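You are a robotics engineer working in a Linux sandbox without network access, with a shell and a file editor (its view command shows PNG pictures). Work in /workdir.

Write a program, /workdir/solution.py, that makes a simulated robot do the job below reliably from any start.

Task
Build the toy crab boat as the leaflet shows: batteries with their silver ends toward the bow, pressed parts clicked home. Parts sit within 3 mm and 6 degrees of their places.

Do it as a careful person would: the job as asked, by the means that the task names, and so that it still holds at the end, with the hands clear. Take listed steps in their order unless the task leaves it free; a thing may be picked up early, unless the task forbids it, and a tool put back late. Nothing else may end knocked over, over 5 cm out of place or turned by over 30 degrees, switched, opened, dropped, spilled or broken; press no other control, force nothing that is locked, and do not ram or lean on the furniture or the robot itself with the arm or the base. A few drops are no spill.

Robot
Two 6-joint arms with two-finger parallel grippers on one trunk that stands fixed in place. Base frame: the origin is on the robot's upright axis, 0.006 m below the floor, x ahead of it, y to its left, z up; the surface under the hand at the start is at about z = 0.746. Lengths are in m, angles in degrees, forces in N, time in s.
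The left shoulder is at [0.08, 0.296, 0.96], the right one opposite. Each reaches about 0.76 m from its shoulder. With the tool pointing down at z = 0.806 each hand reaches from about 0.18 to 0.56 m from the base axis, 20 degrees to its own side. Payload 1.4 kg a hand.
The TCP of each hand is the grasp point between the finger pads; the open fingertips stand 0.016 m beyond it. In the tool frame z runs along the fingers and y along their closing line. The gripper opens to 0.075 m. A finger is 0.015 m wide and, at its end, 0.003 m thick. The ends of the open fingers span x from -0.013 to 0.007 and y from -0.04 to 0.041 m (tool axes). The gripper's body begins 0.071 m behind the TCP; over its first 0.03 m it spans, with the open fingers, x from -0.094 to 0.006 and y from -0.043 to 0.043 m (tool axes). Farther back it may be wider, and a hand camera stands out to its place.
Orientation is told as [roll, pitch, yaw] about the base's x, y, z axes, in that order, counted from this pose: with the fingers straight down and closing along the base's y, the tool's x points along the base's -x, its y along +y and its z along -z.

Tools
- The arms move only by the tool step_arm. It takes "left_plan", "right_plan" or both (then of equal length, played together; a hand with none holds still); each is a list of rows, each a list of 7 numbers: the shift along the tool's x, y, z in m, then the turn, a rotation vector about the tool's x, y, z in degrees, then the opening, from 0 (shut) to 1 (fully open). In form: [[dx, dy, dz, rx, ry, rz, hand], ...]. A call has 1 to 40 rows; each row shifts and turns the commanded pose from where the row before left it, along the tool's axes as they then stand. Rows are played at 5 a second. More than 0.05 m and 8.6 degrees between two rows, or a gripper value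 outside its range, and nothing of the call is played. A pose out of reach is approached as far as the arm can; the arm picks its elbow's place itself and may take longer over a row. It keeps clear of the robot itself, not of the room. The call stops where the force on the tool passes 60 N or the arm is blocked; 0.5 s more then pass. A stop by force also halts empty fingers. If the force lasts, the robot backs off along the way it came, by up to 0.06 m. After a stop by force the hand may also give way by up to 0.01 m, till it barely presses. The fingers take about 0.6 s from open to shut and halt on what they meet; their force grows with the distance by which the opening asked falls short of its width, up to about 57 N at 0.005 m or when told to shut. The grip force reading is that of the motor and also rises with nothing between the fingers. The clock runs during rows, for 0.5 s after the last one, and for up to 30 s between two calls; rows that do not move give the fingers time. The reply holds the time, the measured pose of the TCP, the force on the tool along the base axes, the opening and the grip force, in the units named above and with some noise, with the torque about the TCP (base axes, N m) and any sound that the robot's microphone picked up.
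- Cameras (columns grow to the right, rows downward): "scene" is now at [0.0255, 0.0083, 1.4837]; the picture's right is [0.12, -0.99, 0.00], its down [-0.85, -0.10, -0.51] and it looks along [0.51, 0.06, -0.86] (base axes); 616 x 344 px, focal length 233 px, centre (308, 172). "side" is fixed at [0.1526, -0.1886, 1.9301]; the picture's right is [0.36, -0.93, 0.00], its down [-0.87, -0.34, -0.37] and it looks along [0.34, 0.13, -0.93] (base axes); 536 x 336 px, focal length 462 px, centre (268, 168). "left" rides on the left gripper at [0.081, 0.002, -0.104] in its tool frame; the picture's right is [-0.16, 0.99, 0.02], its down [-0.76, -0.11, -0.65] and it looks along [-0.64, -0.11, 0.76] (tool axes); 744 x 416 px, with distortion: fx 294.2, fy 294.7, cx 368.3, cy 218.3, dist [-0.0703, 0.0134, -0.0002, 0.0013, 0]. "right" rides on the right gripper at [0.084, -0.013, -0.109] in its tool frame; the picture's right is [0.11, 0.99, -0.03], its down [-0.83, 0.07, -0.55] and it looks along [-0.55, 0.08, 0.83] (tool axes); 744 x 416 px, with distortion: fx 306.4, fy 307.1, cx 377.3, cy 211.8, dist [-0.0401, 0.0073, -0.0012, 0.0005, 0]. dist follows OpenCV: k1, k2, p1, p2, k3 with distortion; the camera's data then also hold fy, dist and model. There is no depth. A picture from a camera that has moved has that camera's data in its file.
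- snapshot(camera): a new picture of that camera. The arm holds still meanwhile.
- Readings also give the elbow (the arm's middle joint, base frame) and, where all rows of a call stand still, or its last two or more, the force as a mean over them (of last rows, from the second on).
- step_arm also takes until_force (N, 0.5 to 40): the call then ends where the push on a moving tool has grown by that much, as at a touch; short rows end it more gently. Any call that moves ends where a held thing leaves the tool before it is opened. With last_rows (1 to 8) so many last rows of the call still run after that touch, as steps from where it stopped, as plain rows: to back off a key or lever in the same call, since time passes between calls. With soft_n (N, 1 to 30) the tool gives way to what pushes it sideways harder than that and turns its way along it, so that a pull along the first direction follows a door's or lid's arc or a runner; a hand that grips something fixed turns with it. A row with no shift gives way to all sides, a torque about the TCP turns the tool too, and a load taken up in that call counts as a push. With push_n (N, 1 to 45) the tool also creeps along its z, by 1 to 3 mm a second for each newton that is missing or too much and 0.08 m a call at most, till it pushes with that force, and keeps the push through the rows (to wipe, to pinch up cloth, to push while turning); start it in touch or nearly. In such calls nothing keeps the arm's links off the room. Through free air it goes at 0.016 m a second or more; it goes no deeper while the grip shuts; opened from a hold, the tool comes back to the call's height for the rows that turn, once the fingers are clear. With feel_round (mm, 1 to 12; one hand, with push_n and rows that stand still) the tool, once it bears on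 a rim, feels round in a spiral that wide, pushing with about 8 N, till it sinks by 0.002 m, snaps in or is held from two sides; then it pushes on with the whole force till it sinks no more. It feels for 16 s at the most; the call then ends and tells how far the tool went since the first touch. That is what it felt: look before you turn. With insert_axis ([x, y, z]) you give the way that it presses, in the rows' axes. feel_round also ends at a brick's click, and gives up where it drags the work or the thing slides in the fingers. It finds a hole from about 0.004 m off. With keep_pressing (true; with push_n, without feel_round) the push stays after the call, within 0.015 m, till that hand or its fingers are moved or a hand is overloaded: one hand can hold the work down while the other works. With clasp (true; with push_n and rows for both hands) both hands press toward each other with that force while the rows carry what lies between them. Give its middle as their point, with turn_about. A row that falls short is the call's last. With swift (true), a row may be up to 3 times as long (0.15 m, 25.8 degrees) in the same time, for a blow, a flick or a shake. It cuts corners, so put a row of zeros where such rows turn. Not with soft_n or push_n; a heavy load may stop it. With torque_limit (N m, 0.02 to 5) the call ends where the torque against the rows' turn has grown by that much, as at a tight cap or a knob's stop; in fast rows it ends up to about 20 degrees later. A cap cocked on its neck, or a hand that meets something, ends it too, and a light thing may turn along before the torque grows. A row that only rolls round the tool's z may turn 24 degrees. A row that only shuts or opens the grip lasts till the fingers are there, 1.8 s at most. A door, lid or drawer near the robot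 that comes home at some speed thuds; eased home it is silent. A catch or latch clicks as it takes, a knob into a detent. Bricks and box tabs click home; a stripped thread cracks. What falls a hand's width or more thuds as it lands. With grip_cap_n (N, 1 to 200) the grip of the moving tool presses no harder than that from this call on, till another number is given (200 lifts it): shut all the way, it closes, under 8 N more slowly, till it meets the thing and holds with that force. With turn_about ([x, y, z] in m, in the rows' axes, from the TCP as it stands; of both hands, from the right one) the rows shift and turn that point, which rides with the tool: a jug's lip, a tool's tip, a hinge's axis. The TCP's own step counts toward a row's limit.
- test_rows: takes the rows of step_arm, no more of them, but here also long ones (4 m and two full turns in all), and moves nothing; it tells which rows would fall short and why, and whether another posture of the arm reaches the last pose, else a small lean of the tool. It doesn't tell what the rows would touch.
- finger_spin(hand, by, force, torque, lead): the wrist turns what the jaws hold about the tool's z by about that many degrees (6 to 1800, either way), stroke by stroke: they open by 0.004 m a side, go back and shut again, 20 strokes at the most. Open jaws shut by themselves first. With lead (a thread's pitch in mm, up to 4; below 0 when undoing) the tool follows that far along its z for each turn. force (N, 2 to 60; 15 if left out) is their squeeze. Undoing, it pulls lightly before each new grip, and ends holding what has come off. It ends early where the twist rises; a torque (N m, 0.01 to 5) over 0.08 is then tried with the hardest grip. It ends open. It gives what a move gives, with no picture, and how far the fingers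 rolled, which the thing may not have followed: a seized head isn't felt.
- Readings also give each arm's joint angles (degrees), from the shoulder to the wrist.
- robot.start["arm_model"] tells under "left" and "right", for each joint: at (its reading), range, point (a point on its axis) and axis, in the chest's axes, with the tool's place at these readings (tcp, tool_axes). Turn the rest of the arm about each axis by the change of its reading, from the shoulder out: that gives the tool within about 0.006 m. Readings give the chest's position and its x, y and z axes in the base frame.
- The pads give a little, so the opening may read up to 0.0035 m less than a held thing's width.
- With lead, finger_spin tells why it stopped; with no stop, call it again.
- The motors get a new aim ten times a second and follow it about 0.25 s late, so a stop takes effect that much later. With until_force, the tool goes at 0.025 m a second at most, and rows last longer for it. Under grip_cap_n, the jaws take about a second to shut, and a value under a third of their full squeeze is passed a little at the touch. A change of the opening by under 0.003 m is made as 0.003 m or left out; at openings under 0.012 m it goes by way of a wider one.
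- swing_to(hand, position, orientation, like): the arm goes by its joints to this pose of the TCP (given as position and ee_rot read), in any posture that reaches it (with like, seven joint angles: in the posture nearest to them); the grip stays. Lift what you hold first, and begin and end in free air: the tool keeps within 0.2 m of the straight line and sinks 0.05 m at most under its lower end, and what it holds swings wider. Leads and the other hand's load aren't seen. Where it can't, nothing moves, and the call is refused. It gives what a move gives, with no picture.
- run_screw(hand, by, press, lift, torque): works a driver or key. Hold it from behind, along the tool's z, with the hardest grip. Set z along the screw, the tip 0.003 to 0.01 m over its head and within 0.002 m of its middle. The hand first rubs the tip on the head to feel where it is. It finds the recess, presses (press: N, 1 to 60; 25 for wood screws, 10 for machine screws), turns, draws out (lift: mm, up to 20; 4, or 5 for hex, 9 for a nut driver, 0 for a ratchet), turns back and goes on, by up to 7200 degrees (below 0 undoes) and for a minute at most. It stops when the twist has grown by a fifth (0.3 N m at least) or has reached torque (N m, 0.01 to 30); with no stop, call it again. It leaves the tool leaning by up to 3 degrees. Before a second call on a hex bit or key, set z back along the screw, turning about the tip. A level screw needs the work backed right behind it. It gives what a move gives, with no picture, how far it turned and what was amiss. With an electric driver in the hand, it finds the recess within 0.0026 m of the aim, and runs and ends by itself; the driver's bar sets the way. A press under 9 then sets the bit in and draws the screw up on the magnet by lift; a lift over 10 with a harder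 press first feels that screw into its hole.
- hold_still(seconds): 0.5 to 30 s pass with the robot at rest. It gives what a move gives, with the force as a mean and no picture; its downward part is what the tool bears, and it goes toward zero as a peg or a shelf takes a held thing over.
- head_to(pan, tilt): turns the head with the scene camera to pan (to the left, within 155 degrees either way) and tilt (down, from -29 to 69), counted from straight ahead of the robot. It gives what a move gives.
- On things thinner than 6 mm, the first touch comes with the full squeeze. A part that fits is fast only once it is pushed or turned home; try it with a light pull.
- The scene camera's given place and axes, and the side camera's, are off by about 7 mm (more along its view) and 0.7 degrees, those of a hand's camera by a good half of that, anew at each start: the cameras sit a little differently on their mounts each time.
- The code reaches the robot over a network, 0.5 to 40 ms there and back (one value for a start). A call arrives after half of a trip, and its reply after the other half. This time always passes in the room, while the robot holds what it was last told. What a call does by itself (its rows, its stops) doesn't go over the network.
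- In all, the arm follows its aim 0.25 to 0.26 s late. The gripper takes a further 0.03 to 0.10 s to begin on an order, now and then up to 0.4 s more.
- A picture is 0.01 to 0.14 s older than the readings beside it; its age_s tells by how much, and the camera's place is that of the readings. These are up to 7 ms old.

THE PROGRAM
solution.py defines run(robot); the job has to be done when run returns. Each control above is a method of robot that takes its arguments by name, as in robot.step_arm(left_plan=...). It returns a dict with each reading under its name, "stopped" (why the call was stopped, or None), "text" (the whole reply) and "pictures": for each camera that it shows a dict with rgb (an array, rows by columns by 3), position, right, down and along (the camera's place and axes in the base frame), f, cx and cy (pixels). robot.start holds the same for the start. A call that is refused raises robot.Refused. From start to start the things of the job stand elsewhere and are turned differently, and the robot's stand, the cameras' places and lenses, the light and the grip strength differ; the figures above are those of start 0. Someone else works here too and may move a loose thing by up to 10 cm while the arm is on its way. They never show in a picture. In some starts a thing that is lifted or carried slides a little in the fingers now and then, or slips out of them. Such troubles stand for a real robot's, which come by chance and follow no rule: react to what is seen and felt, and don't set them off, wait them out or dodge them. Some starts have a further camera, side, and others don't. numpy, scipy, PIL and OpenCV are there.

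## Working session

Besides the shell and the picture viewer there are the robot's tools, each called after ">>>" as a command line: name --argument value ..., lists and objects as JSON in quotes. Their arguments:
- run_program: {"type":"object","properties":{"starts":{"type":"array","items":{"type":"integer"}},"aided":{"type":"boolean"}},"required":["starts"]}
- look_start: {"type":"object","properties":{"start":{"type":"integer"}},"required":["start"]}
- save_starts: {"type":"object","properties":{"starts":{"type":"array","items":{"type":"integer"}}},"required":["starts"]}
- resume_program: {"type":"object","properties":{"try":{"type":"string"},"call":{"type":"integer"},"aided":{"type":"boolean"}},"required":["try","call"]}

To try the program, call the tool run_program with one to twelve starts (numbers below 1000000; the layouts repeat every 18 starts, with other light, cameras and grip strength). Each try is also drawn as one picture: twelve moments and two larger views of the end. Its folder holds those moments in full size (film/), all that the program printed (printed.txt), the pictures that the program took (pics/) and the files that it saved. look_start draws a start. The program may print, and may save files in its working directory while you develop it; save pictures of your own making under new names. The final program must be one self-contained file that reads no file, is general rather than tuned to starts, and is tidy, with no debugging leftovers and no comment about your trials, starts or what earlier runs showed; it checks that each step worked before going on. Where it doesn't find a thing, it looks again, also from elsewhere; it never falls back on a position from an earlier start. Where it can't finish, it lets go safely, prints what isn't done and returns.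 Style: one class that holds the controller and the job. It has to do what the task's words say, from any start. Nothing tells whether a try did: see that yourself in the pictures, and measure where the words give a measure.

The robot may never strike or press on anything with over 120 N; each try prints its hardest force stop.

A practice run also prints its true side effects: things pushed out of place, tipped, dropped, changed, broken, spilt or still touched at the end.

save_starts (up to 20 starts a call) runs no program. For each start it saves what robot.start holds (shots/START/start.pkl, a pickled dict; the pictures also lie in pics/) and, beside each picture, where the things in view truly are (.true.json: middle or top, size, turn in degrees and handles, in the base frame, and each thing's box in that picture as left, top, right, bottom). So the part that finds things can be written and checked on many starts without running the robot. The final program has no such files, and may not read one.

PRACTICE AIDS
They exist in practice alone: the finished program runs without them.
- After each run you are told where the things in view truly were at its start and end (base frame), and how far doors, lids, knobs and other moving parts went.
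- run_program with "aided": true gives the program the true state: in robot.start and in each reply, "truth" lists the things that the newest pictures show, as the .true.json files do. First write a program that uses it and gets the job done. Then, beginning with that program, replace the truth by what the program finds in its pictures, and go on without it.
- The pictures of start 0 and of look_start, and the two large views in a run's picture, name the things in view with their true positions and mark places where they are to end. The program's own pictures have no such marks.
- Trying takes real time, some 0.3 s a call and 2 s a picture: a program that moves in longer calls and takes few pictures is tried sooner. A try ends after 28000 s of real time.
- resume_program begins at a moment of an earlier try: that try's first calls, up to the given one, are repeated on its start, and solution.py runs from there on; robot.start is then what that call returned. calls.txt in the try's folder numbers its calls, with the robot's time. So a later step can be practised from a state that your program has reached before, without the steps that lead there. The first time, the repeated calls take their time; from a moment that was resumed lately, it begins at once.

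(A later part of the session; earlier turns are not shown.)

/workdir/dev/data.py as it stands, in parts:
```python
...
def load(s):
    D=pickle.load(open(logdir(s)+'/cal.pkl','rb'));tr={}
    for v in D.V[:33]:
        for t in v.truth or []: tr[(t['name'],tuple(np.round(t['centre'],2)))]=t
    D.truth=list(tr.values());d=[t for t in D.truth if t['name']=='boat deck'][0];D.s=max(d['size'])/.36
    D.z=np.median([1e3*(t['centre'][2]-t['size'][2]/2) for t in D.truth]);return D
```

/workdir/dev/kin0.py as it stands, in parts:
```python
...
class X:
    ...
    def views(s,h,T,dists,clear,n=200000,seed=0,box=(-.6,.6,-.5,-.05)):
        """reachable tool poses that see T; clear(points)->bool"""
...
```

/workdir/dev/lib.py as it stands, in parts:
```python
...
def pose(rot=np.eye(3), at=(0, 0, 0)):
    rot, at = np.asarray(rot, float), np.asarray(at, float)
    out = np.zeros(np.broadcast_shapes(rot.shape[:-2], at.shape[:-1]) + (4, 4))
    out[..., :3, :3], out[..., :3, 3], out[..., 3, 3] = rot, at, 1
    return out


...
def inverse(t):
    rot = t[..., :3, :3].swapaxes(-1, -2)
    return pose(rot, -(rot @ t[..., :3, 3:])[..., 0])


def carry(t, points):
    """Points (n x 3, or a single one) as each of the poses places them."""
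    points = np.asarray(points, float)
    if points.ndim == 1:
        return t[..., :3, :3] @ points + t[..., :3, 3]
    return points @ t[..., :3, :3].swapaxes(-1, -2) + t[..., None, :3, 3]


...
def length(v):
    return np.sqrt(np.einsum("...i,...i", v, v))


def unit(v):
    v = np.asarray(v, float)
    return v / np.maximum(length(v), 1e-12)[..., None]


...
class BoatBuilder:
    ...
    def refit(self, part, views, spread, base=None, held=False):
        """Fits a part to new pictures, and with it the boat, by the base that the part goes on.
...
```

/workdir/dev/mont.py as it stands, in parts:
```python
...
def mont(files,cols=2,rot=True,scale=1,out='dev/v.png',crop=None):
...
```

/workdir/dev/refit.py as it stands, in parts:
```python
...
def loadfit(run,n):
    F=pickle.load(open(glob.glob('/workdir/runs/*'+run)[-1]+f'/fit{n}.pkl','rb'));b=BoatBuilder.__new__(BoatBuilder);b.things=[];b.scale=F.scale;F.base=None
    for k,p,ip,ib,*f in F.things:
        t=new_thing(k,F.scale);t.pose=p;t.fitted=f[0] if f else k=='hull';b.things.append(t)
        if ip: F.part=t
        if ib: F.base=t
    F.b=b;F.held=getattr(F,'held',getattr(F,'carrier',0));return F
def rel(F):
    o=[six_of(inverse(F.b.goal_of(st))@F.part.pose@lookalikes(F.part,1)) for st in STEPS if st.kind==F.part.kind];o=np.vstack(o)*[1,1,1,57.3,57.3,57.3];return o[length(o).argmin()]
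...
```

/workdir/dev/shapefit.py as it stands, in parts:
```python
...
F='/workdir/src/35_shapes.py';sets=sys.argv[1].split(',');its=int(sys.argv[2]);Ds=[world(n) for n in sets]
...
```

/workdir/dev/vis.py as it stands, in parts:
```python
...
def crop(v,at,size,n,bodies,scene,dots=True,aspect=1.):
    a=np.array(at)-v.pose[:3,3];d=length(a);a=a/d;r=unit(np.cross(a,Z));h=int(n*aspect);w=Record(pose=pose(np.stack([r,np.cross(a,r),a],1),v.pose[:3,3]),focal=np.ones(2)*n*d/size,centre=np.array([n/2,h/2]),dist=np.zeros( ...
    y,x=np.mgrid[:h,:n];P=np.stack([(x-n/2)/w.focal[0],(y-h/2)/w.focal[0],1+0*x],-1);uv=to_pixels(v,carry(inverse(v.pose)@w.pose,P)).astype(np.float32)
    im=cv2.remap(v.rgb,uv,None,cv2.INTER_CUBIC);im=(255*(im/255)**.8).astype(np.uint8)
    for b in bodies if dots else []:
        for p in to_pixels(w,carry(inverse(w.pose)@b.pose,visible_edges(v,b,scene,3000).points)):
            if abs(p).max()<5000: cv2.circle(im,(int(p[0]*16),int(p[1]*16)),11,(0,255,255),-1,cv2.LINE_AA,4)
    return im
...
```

View /workdir/dev/v.png

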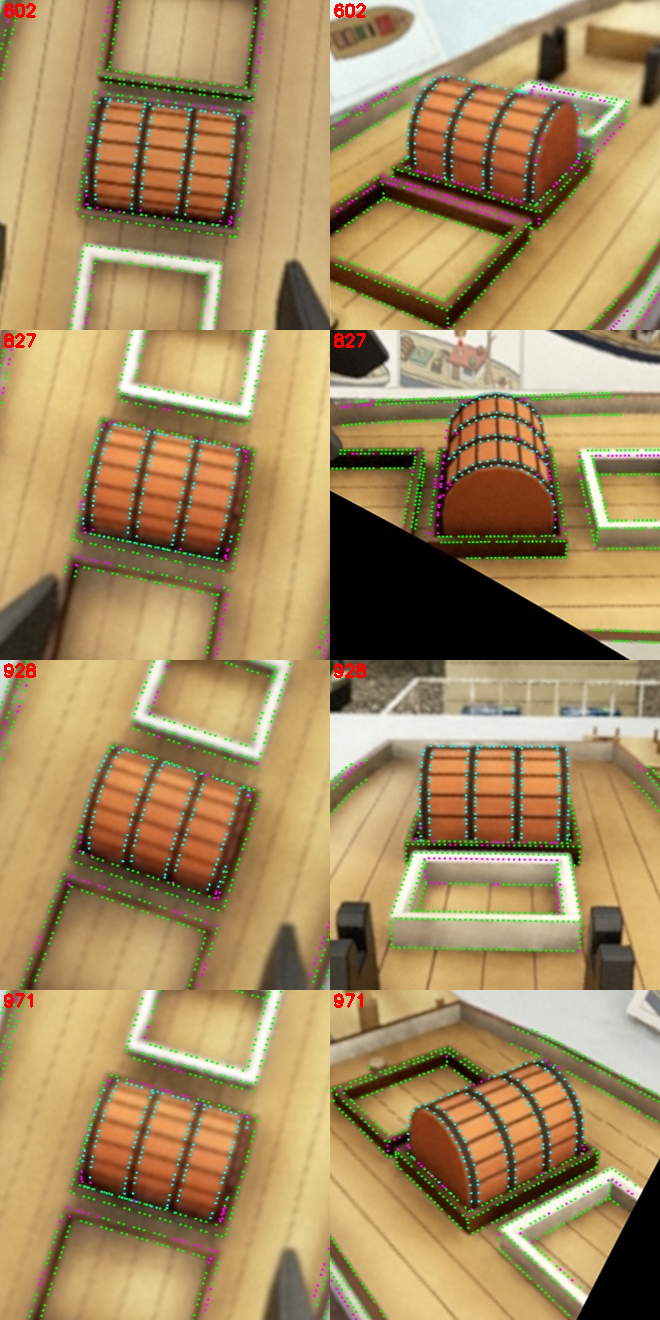

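```bash
cd /workdir && dev/l1 043_start49 775 1162 | cut -c1-150 | grep -v "settle" | head -70; sed -n 156,176p src/50_plan.py
```

```text
775 refit [69 73] [623 76] mv [-0.1 0.1 0.2] 0.2 c [0.3 -0.5 -0.2] [-0.1 0.6 -0.1]
775 misfit [0 0 0 0 0 0]
775 ===== deck True
775 ===== creel
775 pick creel [383.4 295.3 -0.6] up[0 -0 1] hd12 left c16 w37 op53 tilt 43>43 to[533.7 -71.7 72]
780 refit [66] [206] mv [-0.6 0.2 0.1] 1.0 c
789 picked True op 36.7 30.1
797 refit [47 57] [327 901] mv [-0.1 -2.1 1.5] 2.6 c [-0.1 0.1 0.2] [0 -0.2 0.3] [0 -0 0.1]
804 refit [42 57] [336 867] mv [-0.1 -1 1.9] 2.0 c [-0.2 0.4 0.2] [0.1 -0.3 -0.1] [0.1 -0.3 0]
815 refit [43 56] [344 861] mv [-0.1 -1.4 1.5] 1.6 c [-0.2 0.6 -0] [-0.1 -0.4 0.1] [-0 0.1 -0.1]
823 refit [47 55] [337 853] mv [-0.2 -1.7 1.3] 0.7 c [-0.2 0.5 -0.1] [-0.1 -0.4 0.3] [-0 0.1 -0.1]
834 inserted False [0.2 0.3 5.2 -2 -0.2 -0.3] entry 5.2
846 inserted False [1.1 -0.5 5.3 -2.1 -0.6 -0.8] entry 5.2
859 inserted False [0.2 -1.1 5.8 -2.8 -0.4 -0.2] entry 5.2
870 inserted False [0.9 2.8 6.2 -2.1 -0.5 -0.5] entry 5.2
883 inserted False [2 1.3 6.6 -3.1 0.6 0.6] entry 5.2
886 refit [49 53] [338 888] mv [-0 -1 1.3] 2.9 c [-0.3 0.8 -0.3] [-0.2 -0.9 0.5] [-0.2 0.5 -0.2]
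894 refit [43 56] [361 894] mv [-0.1 -1.1 1.9] 2.5 c [-0.1 0.3 0.2] [0.2 -0.2 0.1] [0.2 -0.1 0.1]
906 refit [39 57] [328 836] mv [0 -1.1 1.8] 1.2 c [-0.2 0.4 0] [0.1 -0.3 0.2] [0.1 -0.3 -0]
915 inserted False [0.2 0.6 6.8 -0.3 -0.5 0.1] entry 5.2
925 inserted False [1.8 1.6 6.4 0.8 -0.5 -0.6] entry 5.2
934 inserted False [-1 -2.5 6.2 -0.2 0.3 -0.3] entry 5.2
943 inserted False [-0.5 2.7 6.4 0.4 0.1 1] entry 5.2
950 inserted False [2.6 1.5 6.4 0.8 -0.6 -0.3] entry 5.2
955 refit [51 61] [246 950] mv [-0.3 -2.5 1.8] 2.2 c [-0.4 0.2 0.2] [0.1 -0.1 -0.1] [-0.2 -0.1 0.1]
964 refit [53 60] [243 1002] mv [-0.4 -2.1 1.7] 2.2 c [-0.4 0.2 0.2] [0.2 -0.1 -0.1] [-0.2 -0.1 0.1]
969 refit [49 60] [229 970] mv [-0.3 -2.2 1.7] 0.9 c [-0.4 0.3 0.2] [0.1 -0.1 -0.1] [-0.2 -0.1 0.1]
981 inserted False [0.9 -0.4 5.3 -0.5 -0.3 -0.3] entry 5.2
989 inserted False [1.3 0.5 4.4 -0.4 -0.8 0.5] entry 5.2
995 inserted False [-1.7 -1.2 4.8 0.1 -0.4 -0.5] entry 5.2
1008 inserted False [-0.5 1.1 4.6 0.2 -1 0.8] entry 5.2
1016 inserted False [1.1 -0.4 5.2 -0 -1.6 0.4] entry 5.2
1019 refit [44 59] [230 928] mv [-0.2 -2 1.8] 1.4 c [-0.4 0.2 0.1] [0.4 -0.1 -0.3] [-0.2 -0.4 0.1]
1028 inserted False [-1.4 -0.1 4.2 1 -1 0.6] entry 5.2
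1041 inserted False [0.5 -0.7 4.3 1.8 -2.2 -0.3] entry 5.2
1054 inserted True [-2.7 -0.8 -0 1.8 -1.7 0.5] entry 5.2
1060 refit [58 65] [204 957] mv [-0.2 -0.2 -0.1] 0.4 c [0 -0 0.3] [0.5 0.1 -0] [0 0 0.3]
1060 misfit [0.2 -0.3 -0.4 0.1 -0.4 -0.2]
1060 ===== creel True
1060 ===== creel
1060 pick creel [622.1 223.6 -0.2] up[0 -0 1] hd-148 left c14 w37 op53 tilt 34>35 to[529.7 -34.2 72.7]
1065 refit [68] [209] mv [-0.1 -0.2 0.3] 0.2 c
1072 picked True op 36.7 30.3
1079 refit [55 58] [340 1023] mv [-0.5 -0.2 -0.9] 0.8 c [-0.1 -0.2 -0.2] [-0 0.1 0.1] [-0.1 0.1 0]
1084 refit [48 57] [354 913] mv [-0.4 0.6 -0.7] 1.9 c [-0.2 0 -0.4] [-0 -0 0.1] [-0.2 0.3 -0.1]
1093 inserted False [-0.3 -1.5 5.6 0.3 -2 0.2] entry 5.2
1101 inserted False [-0.2 -1.2 4.3 -0.2 -1.3 -0.1] entry 5.2
1114 inserted False [0.7 2.2 4.7 0.3 -1 -0.8] entry 5.2
1119 inserted False [0 -0.5 5.1 0.2 -0.7 0.5] entry 5.2
1129 inserted False [-1.3 -0.1 5 -0.4 0 0] entry 5.2
1132 refit [50 57] [349 980] mv [-0.4 1 -0.9] 4.6 c [-0.2 -0.2 -0.3] [0 0 0.1] [-0.2 0.1 -0.1]
1138 inserted False [-0.9 -1.1 6 -0.9 -0.4 -0.4] entry 5.2
1141 inserted False [0.2 -0.8 5.3 -0.8 -0.4 -0.4] entry 5.2
1145 inserted False [0.8 1.4 6 -0.3 -0.3 -0.2] entry 5.2
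1156 pressed False [3] op 36.7
1156 inserted True [1.5 0.3 2.7 -1.2 -0.3 -0.9] entry 5.2
1162 refit [59 64] [301 1057] mv [-0.1 0.2 0.1] 0.3 c [0.1 -0.4 -0.1] [0.2 -0 0.1] [0 0 0.1]
1162 misfit [0.1 0.1 -0 -0.1 0.3 -0.2]
1162 ===== creel True
1162 ===== drum
1162 pick drum [340.4 99.9 10.4] up[-0 -0 1] hd-73 right c11 w17 op33 tilt 15>15 to[541.2 -151.8 86.1]


def grasp_spread(mesh, grasp):
    """The covariance of a held part's pose: it may have slid along the pads, or turned between them."""
    into = np.kron(np.eye(2), grasp[:3, :3].T)
    return (into @ np.diag([2, 0.5, 2, *np.radians([1.2, 1, 1.2])]) ** 2 @ into.T + swivel_spread(mesh, 0 * Z, Z, 3)
            + swivel_spread(mesh, (inverse(grasp) @ PAD)[:3, 3], grasp[1, :3], 4))


def grips_of(part, scale, arm, holds=HOLDS):
    """The tool poses, in a part's own frame, in which the hand can hold it."""
    body = obstacles_of([Record(mesh=part.mesh, pose=shift(z=1000))])
    depths, leans = np.array([12, 10, 7, 2]), np.r_[0:360:5, 42.5:360:90, 47.5:360:90]
    hands = pairs(pairs(turn(Y, leans), twofold(Z)), shift(-PAD_X, 0, -depths))
    rows = []
    for centre, line, width, cost in holds[part.kind]:
        down = X if line[2] else -Z
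        tools = pose(np.stack([np.cross(line, down), line, down], 1), scale * np.array(centre)) @ hands
        fits = np.all([ball_room(body, shift(z=1000) @ tools, hand_balls(arm, scale * width + gap), 2) > least
                       for gap, least in ((3, 0.3), (12, 1))], 0)
        for gap in (12, 24):
```

```bash
cd /workdir/dev && cat vis.py | head -30; cat > t18.py <<'EOF'
from refit import *
T=[]
for a in sys.argv[1:]:
    run,n=a.split(':');F=loadfit(run,n);r=F.b.refit(F.part,F.views,F.spread,F.base,F.held);m=carry(F.part.pose,F.part.mesh.middle*(1,1,.5))
    print(a,np.array(r.scores),rel(F))
    for v in F.views: T+=[crop(v,m,66,380,r.lines),crop(v,m,66,380,[])]
mont(T,4,False,1,'/workdir/dev/v.png')
EOF
python3 t18.py 043_start49:815 043_start49:906 043_start49:969 043_start49:1084
```

```text
from data import *
import lib,copy
KIND={'boat hull':'hull','parts board':'rack','ballast bar':'ballast','boat motor':'motor','battery':'battery','boat rudder':'rudder','boat deck':'deck','toy creel':'creel','winch drum':'drum','fish hatch':'hatch','boat mast':'mast','life ring':'ring','wheelhouse':'wheelhouse','cabin roof':'roof','red side light':'red light','green side light':'green light','smoke stack':'stack'}
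def solids(k,ns=vars(lib)): return ns['light_shape'](k.split()[0]+' lamp') if 'light' in k else ns[k+'_shape']()
def table(z): return Record(kind='table',mesh=mesh_of([block('table',500,-50,900,1700,-20,-6)]),pose=shift(z=z) if np.isscalar(z) else z)
def crop(v,at,size,n,bodies,scene,dots=True,aspect=1.):
    a=np.array(at)-v.pose[:3,3];d=length(a);a=a/d;r=unit(np.cross(a,Z));h=int(n*aspect);w=Record(pose=pose(np.stack([r,np.cross(a,r),a],1),v.pose[:3,3]),focal=np.ones(2)*n*d/size,centre=np.array([n/2,h/2]),dist=np.zeros(5))
    y,x=np.mgrid[:h,:n];P=np.stack([(x-n/2)/w.focal[0],(y-h/2)/w.focal[0],1+0*x],-1);uv=to_pixels(v,carry(inverse(v.pose)@w.pose,P)).astype(np.float32)
    im=cv2.remap(v.rgb,uv,None,cv2.INTER_CUBIC);im=(255*(im/255)**.8).astype(np.uint8)
    for b in bodies if dots else []:
        for p in to_pixels(w,carry(inverse(w.pose)@b.pose,visible_edges(v,b,scene,3000).points)):
            if abs(p).max()<5000: cv2.circle(im,(int(p[0]*16),int(p[1]*16)),11,(0,255,255),-1,cv2.LINE_AA,4)
    return im
def best_views(V,at,k,rad=20):
    r=[]
    for i,v in enumerate(V):
        L=carry(inverse(v.pose),at)
        if L[2]>20 and in_picture(v,to_pixels(v,L),300*rad/L[2]) and cast(v.pose[:3,3],unit(at-v.pose[:3,3])[None],v.robot)[0][0]>length(L): r.append((length(L),i))
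    return [V[i] for _,i in sorted(r)[:k]]

def prep(D):
    V=D.V[1:];g=np.stack(np.meshgrid(np.arange(330,700,15),np.arange(-550,450,15),[D.z]),-1).reshape(-1,3)
    for v in V:
        v.slack=np.diag([.2]*3+[.0006]*3)**2;v.robot=[b for h,a in v.arms.items() for b in arm_bodies(a.frames,a.opening,D.mount[h],h==v.hand)]
    for h in SIDE:
        c=[]
        for v in V:
            if v.hand==h:
                L=carry(inverse(v.pose),g);uv=to_pixels(v,L);c.append(sample(v.rgb,uv)[(L[:,2]>0)&in_picture(v,uv)&(cast(v.pose[:3,3],unit(g-v.pose[:3,3]),v.robot)[3]<0)])
        c=np.vstack(c).astype(float);w=np.median(c[c.min(1)>.75*c.max(1)],0)
043_start49:815 [0.44 0.56] [ 0.49  2.86  8.96  0.11 -0.2   0.23]
043_start49:906 [0.39 0.58] [ 0.12  0.3   8.7   0.36 -4.52  0.35]
043_start49:969 [0.49 0.6 ] [0.44 0.56 8.87 0.71 1.21 1.02]
043_start49:1084 [0.49 0.57] [-0.16  2.25 10.54  0.44  2.06 -0.29]
```

View /workdir/dev/v.png

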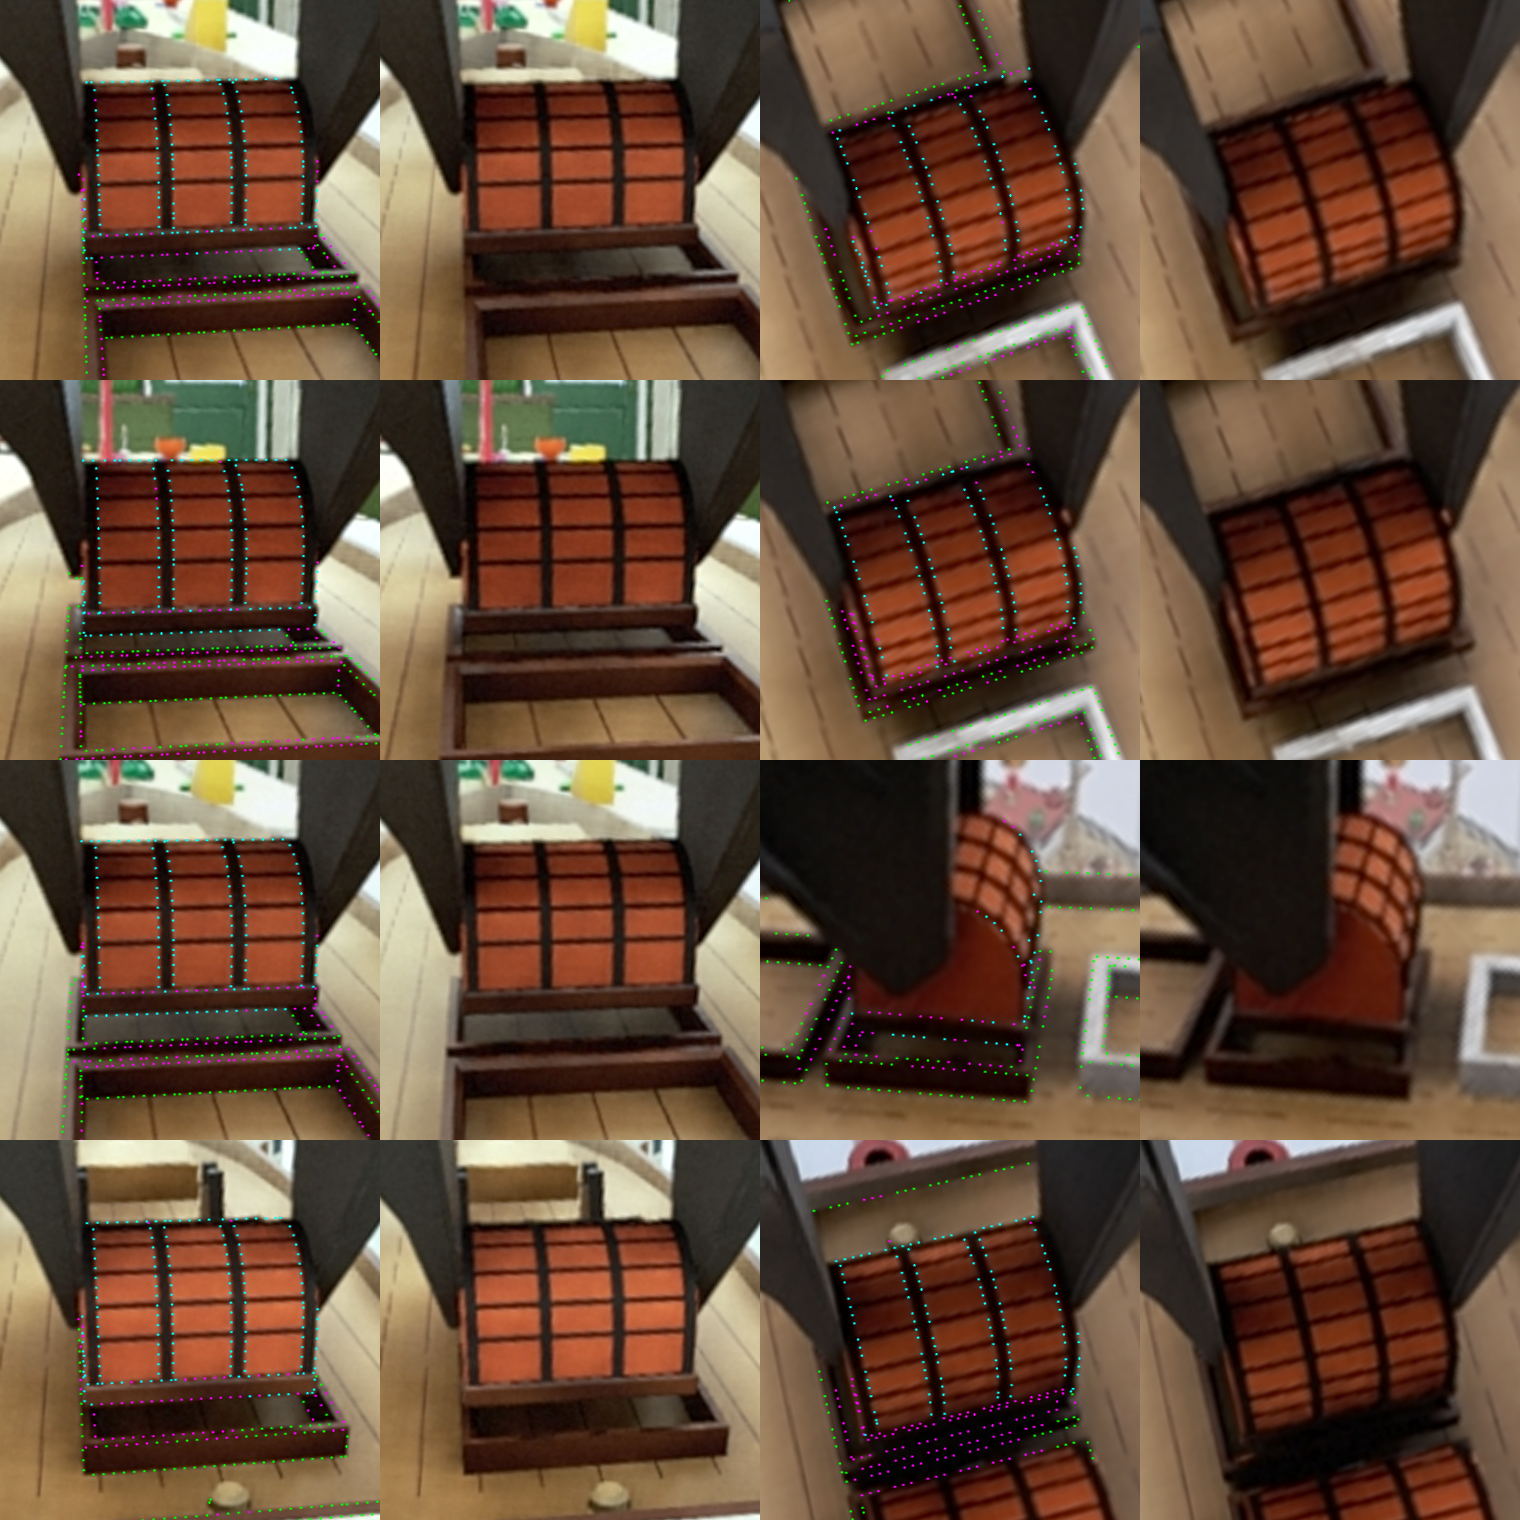

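```bash
cd /workdir && ls -t dev/*.py | head -70 | tr '\n' ' ' && cat src/40_edges.py && cat src/30_mesh.py
```

```text
dev/t18.py dev/t17.py dev/lib.py dev/t16.py dev/dry.py dev/m_r.py dev/t15.py dev/t14.py dev/t13.py dev/t12.py dev/t11.py dev/t10.py dev/t9.py dev/t8.py dev/t7.py dev/m_base.py dev/t6.py dev/t5.py dev/prof.py dev/t1.py dev/t4.py dev/t3.py dev/ck.py dev/det2.py dev/selfc.py dev/m_t.py dev/fv.py dev/t2.py dev/m_q.py dev/bench.py dev/drift.py dev/near.py dev/det.py dev/shapefit.py dev/vis.py dev/base_b.py dev/m_ext.py dev/pnp.py dev/refit.py dev/fm.py dev/feas.py dev/m_touch.py dev/m_fric.py dev/plot.py dev/showdet.py dev/show9.py dev/paints.py dev/initall.py dev/data.py dev/sub.py dev/init9.py dev/design.py dev/meas.py dev/zoom.py dev/errfit.py dev/sfm.py dev/kin0.py dev/lv.py dev/leaf.py dev/ortho.py dev/mont.py dev/base0.py dev/tab.py # ---------------------------------------------------------------- fitting shapes to pictures

# The room's light, and that light as the boat's wood throws it back.
LIGHTS = np.array([(1, 1, 1), (.8, .74, .68), (.6, .52, .42), (.45, .33, .2)])


def tint(rgb, white):
    """Brightness, redness and yellowness of colours, where white is the table's colour."""
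    red, green, blue = np.moveaxis(rgb / np.float32(white), -1, 0)
    total = red + green + blue + 0.3
    return np.stack([np.log(total / 3.3), (red - green) / total, ((red + green) / 2 - blue) / total], -1)


def paint_distance(tints, paints):
    """Squared distance of tints from paints, in units of each paint's spread."""
    hue = unit(PAINT_TABLE[:, 1:3] + 1e-6).astype(np.float32)[paints]
    off, spread = tints - PAINT_TABLE[paints, :3], PAINT_TABLE[paints, 3:]
    return ((off[..., 0] / spread[..., 0]) ** 2 + (dot(off[..., 1:], hue) / spread[..., 1]) ** 2
            + ((off[..., 1] * hue[..., 1] - off[..., 2] * hue[..., 0]) / spread[..., 2]) ** 2)


def cast(eye, ways, bodies):
    """What rays from one point meet first: its distance, normal, paint and the body's index (-1 for none)."""
    nearness, normal = np.full(len(ways), 1e-6), np.zeros((len(ways), 3))
    paint, owner = np.zeros(len(ways), int), np.full(len(ways), -1)
    for number, body in enumerate(bodies):
        mesh, rot = body.mesh, body.pose[:3, :3]
        origin = (eye - body.pose[:3, 3]) @ rot
        toward = mesh.middle - origin
        reach = toward @ toward - mesh.radius ** 2
        rays = np.flatnonzero(ways @ (rot @ toward) > np.sqrt(reach)) if reach > 0 else np.arange(len(ways))
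        if not len(rays):
            continue
        corners = mesh.corners - origin
        height = dot(mesh.normals, corners[mesh.faces[:, 0]])
        front = np.flatnonzero(height < -1e-6)
        if not len(front):
            continue
        triangles, local = corners[mesh.faces[front].T], (ways[rays] @ rot).astype(np.float32)
        near = local @ (mesh.normals[front] / height[front, None]).T.astype(np.float32)
        for side in unit(np.cross(triangles, triangles[[1, 2, 0]])).astype(np.float32):
            near *= local @ side.T <= 1e-6
        face = near.argmax(1)
        near = near[np.arange(len(rays)), face]
        closer = near > nearness[rays]
        rays, face = rays[closer], front[face[closer]]
        nearness[rays], normal[rays], paint[rays], owner[rays] = near[closer], mesh.normals[face] @ rot.T, mesh.paints[face], number
    return 1 / nearness, normal, paint, owner


def visible_edges(view, body, scene, most, focus):
    """Points along the edges of a body that should show in a picture, with the paints on their two sides."""
    mesh, to_camera, eye = body.mesh, inverse(view.pose) @ body.pose, view.pose[:3, 3]
    corners = carry(to_camera, mesh.corners)
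    facing = (dot(mesh.normals @ to_camera[:3, :3].T, corners[mesh.faces[:, 0]]) < 0)[mesh.beside].sum(1)
    chosen = (facing == 1) | (mesh.marked & (facing == 2))
    edges = mesh.edges[chosen]
    a, b = corners[edges.T]
    run = np.cumsum(np.r_[0, length(unit(a) - unit(b)) * view.focal[0]])
    steps = np.arange(0.7, run[-1], max(2.0, run[-1] / most / 4))
    edge = np.searchsorted(run, steps) - 1
    share = (steps - run[edge]) / np.diff(run)[edge]
    points, along = a[edge] + share[:, None] * (b - a)[edge], unit(b - a)[edge]
    kept = np.flatnonzero((points[:, 2] > 25) & in_picture(view, to_pixels(view, points), 4))
    if focus is not None:
        kept = kept[length(carry(view.pose, points[kept]) - focus) < 75]
    kept = kept[np.linspace(0, len(kept), min(most, len(kept)), endpoint=False).astype(int)]
    points, along = points[kept], along[kept]
    sight, aside = unit(points), unit(np.cross(points, along)) / view.focal[0]
    ways = unit(sight + np.array([0, -1.3, 1.3])[:, None, None] * aside).reshape(-1, 3) @ view.pose[:3, :3].T
    reach, normal, paint, _ = (np.reshape(x, (3, len(points)) + x.shape[1:]) for x in cast(eye, ways, scene + view.robot))
    shows = (paint[1] != paint[2]) | (dot(normal[1], normal[2]) < 0.85)
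    own = mesh.paints[mesh.beside[chosen][edge[kept]]]
    shows &= (facing[chosen][edge[kept]] == 1) | (np.sort(own, 1) == np.sort(paint[1:].T, 1)).all(1)
    shows &= (reach[0] > length(points) - 0.5) & (paint != PAINT["robot"]).all(0)
    contrast = length((PAINT_TABLE[paint[1, shows], :3] - PAINT_TABLE[paint[2, shows], :3]) * (1.5, 8, 8)).clip(0.4, 1)
    return Record(points=carry(inverse(to_camera), points[shows]), along=along[shows] @ to_camera[:3, :3], contrast=contrast,
                  paints=paint[1:, shows].T, ends=edges[edge[kept[shows]]], share=share[kept[shows]])


def edge_candidates(view, place, edges, reach, lights):
    """Searches the picture across each edge point: the search lines, and where and how well edges fit on them."""
    to_camera = inverse(view.pose) @ place
    pixels = to_pixels(view, carry(to_camera, edges.points))
    along = unit(to_pixels(view, carry(to_camera, edges.points + 0.05 * edges.along)) - pixels)
    across = along[:, ::-1] * (-1, 1)
    steps = np.arange(-2 * int(reach) - 5, 2 * int(reach) + 6) / 2
    line = pixels[:, None] + steps[:, None] * across[:, None]
    colour = sum(sample(view.rgb, line + offset * along[:, None]).astype(np.float32) for offset in (-1, 0, 1)) / 3
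    slope = length(colour[:, 4:] + colour[:, 3:-1] - colour[:, 1:-3] - colour[:, :-4]) / 3
    before, peak, after = slope[:, :-2], slope[:, 1:-1], slope[:, 2:]
    tints = tint(colour, view.white * lights[:, None, None])
    worth = (peak > before) * (peak >= after) * peak ** 2 / (peak ** 2 + (2.5 + length(colour[:, 3:-3]) / 45) ** 2)
    sides = tints[:, :, :-6], tints[:, :, 6:]
    for paints, own, other in zip(edges.paints.T[..., None], sides, sides[::-1]):
        unblurred = np.vstack([own, *[own[:1] + np.float32([0, bleed, bleed]) * (own[:1] - other[:1]) for bleed in (0.2, 0.45)]])
        worth = worth * (0.1 + 0.9 / (1 + (paint_distance(unblurred, paints).min(0) / 12) ** 2))
    offset = steps[3:-3] + np.clip((after - before) / np.maximum(2 * (2 * peak - before - after), 1e-3), -1, 1) / 2
    best = np.argsort(-worth, 1)[:, :4]
    return across, dot(pixels, across)[:, None] + np.take_along_axis(offset, best, 1), np.take_along_axis(worth, best, 1)


def edge_errors(line, blur):
    """For each edge point: how far off the picture's edge is, its weight, its fit, and its gradient in space."""
    view = line.view
    local = carry(inverse(view.pose) @ line.body.pose, line.edges.points * line.stretch)
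    probes = dot(to_pixels(view, local + np.vstack([np.zeros(3), 0.01 * np.eye(3)])[:, None]), line.across)
    off = line.spots - probes[0][:, None]
    like = line.worth * np.exp(-0.5 * (off / blur) ** 2)
    total = like.sum(1)
    return (like * off).sum(1) / (total + 1e-9), total / (total + 0.25), like.max(1), local, 100 * (probes[1:] - probes[0]).T


def fit_edges(views, scene, bodies, movers, reaches=(6, 3), stretch=1e-6, focus=None, lights=LIGHTS[:1]):
    """Moves things and cameras till the edges of the bodies meet the pictures'; gives how well each body fits.

    A mover is a list of things and views that move as one, and the covariance of the first one's pose, about
    its middle and along its own axes. The first body may also grow by stretch. Of the others, only the edges
    near the focus count."""
    size, grown = 1 + 6 * len(movers), 1.0
    prior, moved = np.linalg.inv(block_diag(stretch ** 2, *[spread for _, spread in movers])), np.zeros(size)
    for reach in reaches:
        lines = []
        for view, body in itertools.product(views, bodies):
            first = body is bodies[0]
            edges = visible_edges(view, body, scene, 900 if body.mesh.radius > 40 else 300, None if first else focus)
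            if len(edges.points) > 3:
                edges.points = edges.points * (grown if first else 1)
                across, spots, worth = edge_candidates(view, body.pose, edges, reach, lights)
                lines.append(Record(view=view, body=body, edges=edges, across=across, spots=spots, worth=worth, stretch=1.0))
        for blur in np.geomspace(max(reach / 2, 1), max(reach / 5, 0.7), 5):
            normal, pull = prior.copy(), -prior @ moved
            pivots = [group[0].pose @ shift(*group[0].mesh.middle) if hasattr(group[0], "mesh") else group[0].pose
                      for group, _ in movers]
            for line in lines:
                line.error, line.weight, line.fit, local, gradient = edge_errors(line, blur)
                rows = np.zeros((len(local), size))
                if line.body is bodies[0]:
                    rows[:, 0] = dot(gradient, local - carry(inverse(line.view.pose), line.body.pose[:3, 3]))
                for number, (group, _) in enumerate(movers):
                    sign = among(line.body, group) - among(line.view, group)
                    if sign:
                        into = inverse(pivots[number]) @ line.view.pose
                        push = sign * gradient @ into[:3, :3].T
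                        rows[:, 1 + 6 * number:7 + 6 * number] = np.hstack([push, np.cross(carry(into, local), push)])
                weight = line.weight / blur ** 2 / (1 + line.weight.sum() / 150)
                normal, pull = normal + rows.T @ (rows * weight[:, None]), pull + rows.T @ (weight * line.error)
            change = np.linalg.solve(normal, pull)
            moved, grown = moved + change, grown * (1 + change[0])
            for line in lines:
                line.stretch *= 1 + change[0] * (line.body is bodies[0])
            for (group, _), pivot, step in zip(movers, pivots, nudge(change[1:].reshape(-1, 6))):
                for one in group:
                    one.pose = nudge(six_of(pivot @ step @ inverse(pivot) @ one.pose))
    fits, counts = np.zeros((2, len(bodies)))
    for line in lines:
        own = np.array([line.body is body for body in bodies])
        fits, counts = fits + own * (line.fit @ line.edges.contrast), counts + own * line.edges.contrast.sum()
    return Record(scores=fits / (counts + 8), counts=counts, grown=grown, lines=lines)


def place_all(things, places):
    for thing, place in zip(things, places):
        thing.pose = place


def camera_movers(views):
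    return [([view], view.slack) for view in views]


def upright_spread(place, level, height, lean, swing):
    """A pose's covariance along its own axes, from spreads that are given about the room's vertical."""
    into = np.kron(np.eye(2), place[:3, :3].T)
    return into @ np.diag([level, level, height, *np.radians([lean, lean, swing])]) ** 2 @ into.T


def swivel_spread(mesh, point, axis, degrees):
    """The covariance of a thing's pose that comes of its turning about one of its own lines."""
    twist = np.radians(degrees) * np.r_[np.cross(axis, mesh.middle - point), axis]
    return np.outer(twist, twist)
# ---------------------------------------------------------------- meshes

PAINTS = {
    "any": (0, 0, 0, 9, 9, 9),
    "robot": (0, 0, 0, 9, 9, 9),
    "table": (-0.18, 0.004, 0.007, 0.21, 0.02, 0.015),
    "wood": (-0.32, 0.078, 0.13, 0.36, 0.063, 0.015),
    "brown": (-0.89, 0.1, 0.109, 0.53, 0.081, 0.015),
    "slipway": (-0.98, 0.087, 0.129, 0.51, 0.04, 0.028),
    "spar": (-0.67, 0.125, 0.16, 0.34, 0.063, 0.015),
    "blue": (-1.04, 0.045, 0.017, 0.36, 0.044, 0.044),
    "oxide": (-0.88, 0.257, 0.151, 0.42, 0.097, 0.017),
    "black": (-1.22, 0.092, 0.115, 0.52, 0.12, 0.032),
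    "white": (-0.0, 0.018, 0.019, 0.3, 0.038, 0.015),
    "shade": (-0.57, 0.02, 0.039, 0.35, 0.02, 0.015),
    "steel": (-0.32, 0.006, 0.004, 0.38, 0.02, 0.015),
    "lead": (-0.68, 0.007, 0.002, 0.43, 0.02, 0.015),
    "brass": (-0.53, 0.065, 0.183, 0.46, 0.083, 0.041),
    "red": (-0.65, 0.33, 0.175, 0.3, 0.1, 0.03),
    "cell": (-1.05, -0.136, 0.042, 0.42, 0.05, 0.022),
    "green": (-0.7, -0.116, 0.042, 0.3, 0.043, 0.019),
    "net": (-0.85, 0.218, 0.205, 0.38, 0.068, 0.021),
    "orange": (-0.34, 0.186, 0.144, 0.38, 0.19, 0.015),
    "yellow": (-0.59, 0.108, 0.216, 0.25, 0.05, 0.018),
    "rope": (-0.13, 0.033, 0.087, 0.22, 0.033, 0.015),
    "glass": (-1.17, -0.007, -0.004, 0.52, 0.035, 0.022),
    "red lamp": (-0.66, 0.403, 0.204, 0.23, 0.098, 0.029),
    "green lamp": (-0.65, -0.26, 0.077, 0.29, 0.064, 0.02),
}
PAINT = {name: number for number, name in enumerate(PAINTS)}
PAINT_TABLE = np.array(list(PAINTS.values()), np.float32)
ALONG_X, ALONG_Y = turn(Y, 90), turn(X, 90)


def loft(rings, paints, at=np.eye(4), hollow=False):
    """A skin over rings of corners, capped at both ends or, if hollow, closed from the last ring to the first.

    There is one paint for all, one for each band, or one for each facet."""
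    rings = np.array(rings, float)
    count, size = rings.shape[:2]
    here = np.arange(count * size).reshape(count, size)
    ahead, bands = np.roll(here, -1, 1), count if hollow else count - 1
    a, b, c, d = here[:bands], ahead[:bands], np.roll(ahead, -1, 0)[:bands], np.roll(here, -1, 0)[:bands]
    paints = np.vectorize(PAINT.get)(paints)
    paints = np.broadcast_to(paints[:, None] if paints.ndim == 1 else paints, a.shape)
    faces, colours = [np.stack([a, b, c], -1), np.stack([a, c, d], -1)], [paints, paints]
    if not hollow:
        hub = np.full(size, count * size)
        faces += [np.stack([hub, ahead[0], here[0]], -1)[None], np.stack([hub + 1, here[-1], ahead[-1]], -1)[None]]
        colours += [paints[:1], paints[-1:]]
    corners = np.vstack([*rings, rings[0].mean(0), rings[-1].mean(0)])
    return carry(at, corners), np.vstack(faces).reshape(-1, 3), np.vstack(colours).ravel()


def oblong(long, wide, z):
    return [(a * long / 2, b * wide / 2, z) for a, b in ((1, 1), (-1, 1), (-1, -1), (1, -1))]


def block(paint, x, y, long, wide, low, high):
    return loft([oblong(long, wide, low), oblong(long, wide, high)], paint, shift(x, y))


def cushion(paint, x, long, wide, high, radius):
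    """A block with rounded edges."""
    a = np.radians([b + c for b in (0, 90, 180, 270) for c in (0, 45, 90)])
    rings = [np.repeat(oblong(long - 2 * radius, wide - 2 * radius, z), 3, 0) + out * radius * np.c_[np.cos(a), np.sin(a), 0 * a]
             for out, z in ((0.05, 0), (0.7, 0.3 * radius), (1, radius), (1, high - radius), (0.7, high - 0.3 * radius), (0.05, high))]
    return loft(rings, paint, shift(x))


def pane(paint, middle, wide, low, high, wall):
    """A patch on a wall that stands in the plane x = 0 of a pose and faces along x."""
    rings = [oblong(high - low - 8, wide - 8, -0.2), oblong(high - low, wide, 0.3)]
    return loft(rings, paint, wall @ shift(0, middle, (low + high) / 2) @ ALONG_X)


def fence(paint, x, long, wide, wall, low, high):
    inner = long - 2 * wall, wide - 2 * wall
    return loft([oblong(long, wide, low), oblong(long, wide, high), oblong(*inner, high), oblong(*inner, low)],
                paint, shift(x), hollow=True)


def lathe(paints, profile, at=np.eye(4), hollow=False, facets=24):
    a = np.arange(facets) * 2 * np.pi / facets
    circle = np.c_[np.cos(a), np.sin(a), 0 * a] / np.sinc(1 / facets)
    return loft([radius * circle + z * Z for radius, z in profile], paints, at, hollow)


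def rod(paint, radius, low, high, at=np.eye(4)):
    return lathe(paint, [(radius, low), (radius, high)], at, facets=24 if radius > 5 else 12)


def peg(paint, x, y, radius, low, high, chamfer):
    return lathe(paint, [(radius, low), (radius, high - chamfer), (radius - chamfer, high)], shift(x, y), facets=16)


def slab(paint, outline, low, high, at=np.eye(4), hub=None):
    """A plate; where its outline is notched, hub is a point from which all of the outline is in sight."""
    corners, faces, paints = loft([[(x, y, z) for x, y in outline] for z in (low, high)], paint)
    if hub:
        corners[-2:, :2] = hub
    return carry(at, corners), faces, paints


def mesh_of(solids, scale=1.0):
    """Joins solids, and lists their edges with the faces on either side."""
    first = np.cumsum([0] + [len(solid[0]) for solid in solids])
    corners = scale * np.vstack([solid[0] for solid in solids])
    faces = np.vstack([solid[1] + offset for solid, offset in zip(solids, first)])
    paints = np.concatenate([solid[2] for solid in solids])
    a, b, c = corners[faces.T]
    doubled = np.cross(b - a, c - a)
    normals = unit(doubled)
    sides = np.sort(np.stack([faces, np.roll(faces, -1, 1)], -1).reshape(-1, 2), 1)
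    order = np.lexsort(sides.T)
    left, right = order[::2] // 3, order[1::2] // 3
    marked = (dot(normals[left], normals[right]) < 0.6) | (paints[left] != paints[right])
    kept = marked | (dot(normals[left], normals[right]) < 0.99999)
    middle = (corners.min(0) + corners.max(0)) / 2
    return Record(corners=corners, faces=faces, paints=paints, normals=normals, areas=length(doubled) / 2,
                  edges=sides[order[::2]][kept], beside=np.c_[left, right][kept], marked=marked[kept],
                  middle=middle, radius=length(corners - middle).max())


def surface_points(mesh, count):
    """Points spread evenly over a mesh, and the faces that they lie on."""
    run = np.cumsum(mesh.areas)
    steps = (np.arange(count) + 0.5) * run[-1] / count
    face = np.searchsorted(run, steps)
    a, b, c = mesh.corners[mesh.faces[face].T]
    out, round_about = np.sqrt((run[face] - steps) / mesh.areas[face])[:, None], np.arange(count)[:, None] * 0.618034 % 1
    return a + out * (b - a + round_about * (c - b)), face
```

```bash
cd /workdir/dev && cat shapefit.py; cat > t19.py <<'EOF'
from refit import *
# list all creel fits
L=[]
for f in sorted(glob.glob('/workdir/runs/0[34]*/fit*.pkl')):
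    try: F=pickle.load(open(f,'rb'))
    except Exception: continue
    k=[t[0] for t in F.things if t[2]][0]
    L.append((f.split('/')[3],int(f.split('fit')[-1][:-4]),k,len(F.views),bool(getattr(F,'held',0)),any(t[3] for t in F.things)))
pickle.dump(L,open('fits.pkl','wb'))
import collections
print(collections.Counter((k,n,h,b) for _,_,k,n,h,b in L if k=='creel'));print(len(L))
EOF
time python3 t19.py; df -h /workdir | tail -1
```

```text
from vis import *
import ast
F='/workdir/src/35_shapes.py';sets=sys.argv[1].split(',');its=int(sys.argv[2]);Ds=[world(n) for n in sets]
for kind in sys.argv[3:]:
  src=open(F).read();fn=[n for n in ast.parse(src).body if getattr(n,'name','')==kind+'_shape' or (kind=='deck' and isinstance(n,ast.Assign) and n.targets[0].id=='BEAM') or getattr(n,'name','')=='waterline']
  cs=[c for f in fn if getattr(f,'name','')!='waterline' for c in ast.walk(f) if isinstance(c,ast.Constant) and type(c.value)==float];cs.sort(key=lambda c:(c.lineno,c.col_offset));x0=np.array([c.value for c in cs]);x=x0.copy();n=len(x)
  unitless=np.where((x0<=1)&(kind=='hull'),.02,1)
  def build(x,k):
    for c,a in zip(cs,x): c.value=float(a)
    ns=dict(vars(lib));exec(compile(ast.Module(fn,[]),'s','exec'),ns);return solids(k,ns)
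  k0='red light' if kind=='light' else kind;co=lambda x:np.vstack([s[0] for s in build(x,k0)])
  for it in range(its):
    dC=np.stack([(co(x+1e-4*e)-co(x))*1e4 for e in np.eye(n)],-1);H=np.diag(1/(2*unitless)**2);g=-H@(x-x0)*.3;sc=[];reach=6 if it<its-4 else 3;blur=2.5 if it<its-6 else 1.5 if it<its-3 else .8
    for D in Ds:
      for b in D.things:
        if b.kind.split()[-1]!=kind: continue
        b.mesh=mesh_of(build(x,b.kind),D.s);big=b.mesh.radius>90;V=[copy.copy(v) for v in best_views(D.V,carry(b.pose,b.mesh.middle),(50 if big else 16) if D.n=='c' else 12 if big else 6)]
        flat=kind not in('rudder','battery','light','drum') and b.pose[2,2]>.99 and abs((inverse(D.T)@b.pose)[2,3])<(4 if kind=='mast' else 9)
        if flat: L=inverse(D.T)@b.pose;b.pose=D.T@shift(*L[:2,3])@turn(Z,heading(L[:3,0]))
        S=upright_spread(b.pose,3,.2 if flat else 2,.1 if flat else 5,5)
        f=fit_edges(V,D.scene,[b],[([b],S)]+camera_movers(V),reaches=(reach,));sc.append(f.scores[0]);N=np.zeros((n+6,n+6));N[n:,n:]=np.linalg.inv(S);p=np.zeros(n+6)
        if flat: L=inverse(D.T)@b.pose;p[n+2]=-L[2,3]/.04
        for l in f.lines:
            if big: l.edges=visible_edges(l.view,b,D.scene,3000);l.across,l.spots,l.worth=edge_candidates(l.view,b.pose,l.edges,reach,LIGHTS)
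            er,w,_,loc,gr=edge_errors(l,blur);e=l.edges;gr=gr@(inverse(l.view.pose)@b.pose)[:3,:3];d=dC[e.ends[:,0]]*(1-e.share)[:,None,None]+dC[e.ends[:,1]]*e.share[:,None,None]
            A=np.c_[np.einsum('ni,nik->nk',gr,d)*D.s,gr,np.cross(e.points-b.mesh.middle,gr)];w=w/blur**2*.2*(1 if D.n=='c' else .5);N+=A.T@(A*w[:,None]);p+=A.T@(w*er)
        K=N[:n,n:]@np.linalg.inv(N[n:,n:]);H+=N[:n,:n]-K@N[n:,:n];g+=p[:n]-K@p[n:]
    x=x+1.3*np.linalg.solve(H,g)
    if it==0: s0=np.median(sc)
  lines=open(F).read().split('\n')
  for c,a,u in list(zip(cs,x,unitless))[::-1]: l=lines[c.lineno-1];lines[c.lineno-1]=l[:c.col_offset]+('%.1f' if u==1 else '%.3f')%max(a,.1)+l[c.end_col_offset:]
  open(F,'w').write('\n'.join(lines));print(kind,'%.2f->%.2f'%(s0,np.median(sc)),' '.join('%.4g>%.4g'%(a,round(b,1 if u==1 else 2)) for a,b,u in zip(x0,x,unitless) if abs(a-b)>.45*u),flush=True)
for D in Ds: store(D)
Counter({('creel', 2, True, True): 185, ('creel', 1, False, False): 54, ('creel', 2, False, True): 31, ('creel', 1, True, False): 12})
1977
/dev/vda        252G   19G   63G  23% /
real	0m9.171s
user	0m0.770s
sys	0m1.825s
```

```bash
cd /workdir/dev && cat > t20.py <<'EOF'
from refit import *
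L=[l for l in pickle.load(open('fits.pkl','rb')) if l[2]=='creel' and l[4] and l[5]]
R=[]
for run,n,*_ in L:
    F=pickle.load(open(f'/workdir/runs/{run}/fit{n}.pkl','rb'));p=[t[1] for t in F.things if t[2]][0]
    for i,v in enumerate(F.views):
        e=carry(inverse(p),v.pose[:3,3])-12*Z;R.append((run,n,i,length(e),np.degrees(np.arcsin(unit(e)[2])),np.degrees(np.arctan2(abs(e[1]),abs(e[0])))))
T=[];seen=set()
for key in (lambda r:r[4]+(90-r[5])+r[3]/3,lambda r:r[4]+abs(r[5]-45)+r[3]/3,lambda r:r[4]+r[5]+r[3]/3):
    c=0
    for r in sorted(R,key=key):
        if (r[0],id(key)) in seen: continue
        seen.add((r[0],id(key)));F=loadfit(r[0],r[1]);f=F.b.refit(F.part,F.views,F.spread,F.base,F.held);print(r[:3],np.round(r[3:]))
        im=crop(F.views[r[2]],carry(F.part.pose,11*Z),56,380,[]);T.append((255*(im/255)**.75).astype(np.uint8));c+=1
        if c==4: break
mont(T,4,False,1,'/workdir/dev/v.png')
EOF
python3 t20.py
```

```text
('043_start71', 807, 1) [168.  29.  90.]
('040_start27', 802, 1) [234.  15.  88.]
('034_start18', 1240, 1) [271.  13.  87.]
('043_start49', 969, 1) [247.  27.  82.]
('043_start71', 994, 1) [129.  20.  27.]
('040_start27', 733, 1) [185.  10.  32.]
('033_start14', 589, 1) [180.  17.  36.]
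('041_start53', 976, 1) [192.  14.  28.]
('041_start41', 824, 0) [143.   9.   4.]
('041_start53', 1015, 0) [151.   9.   2.]
('043_start71', 1033, 0) [149.  10.   6.]
('041_start28', 1141, 0) [150.  15.   3.]
```

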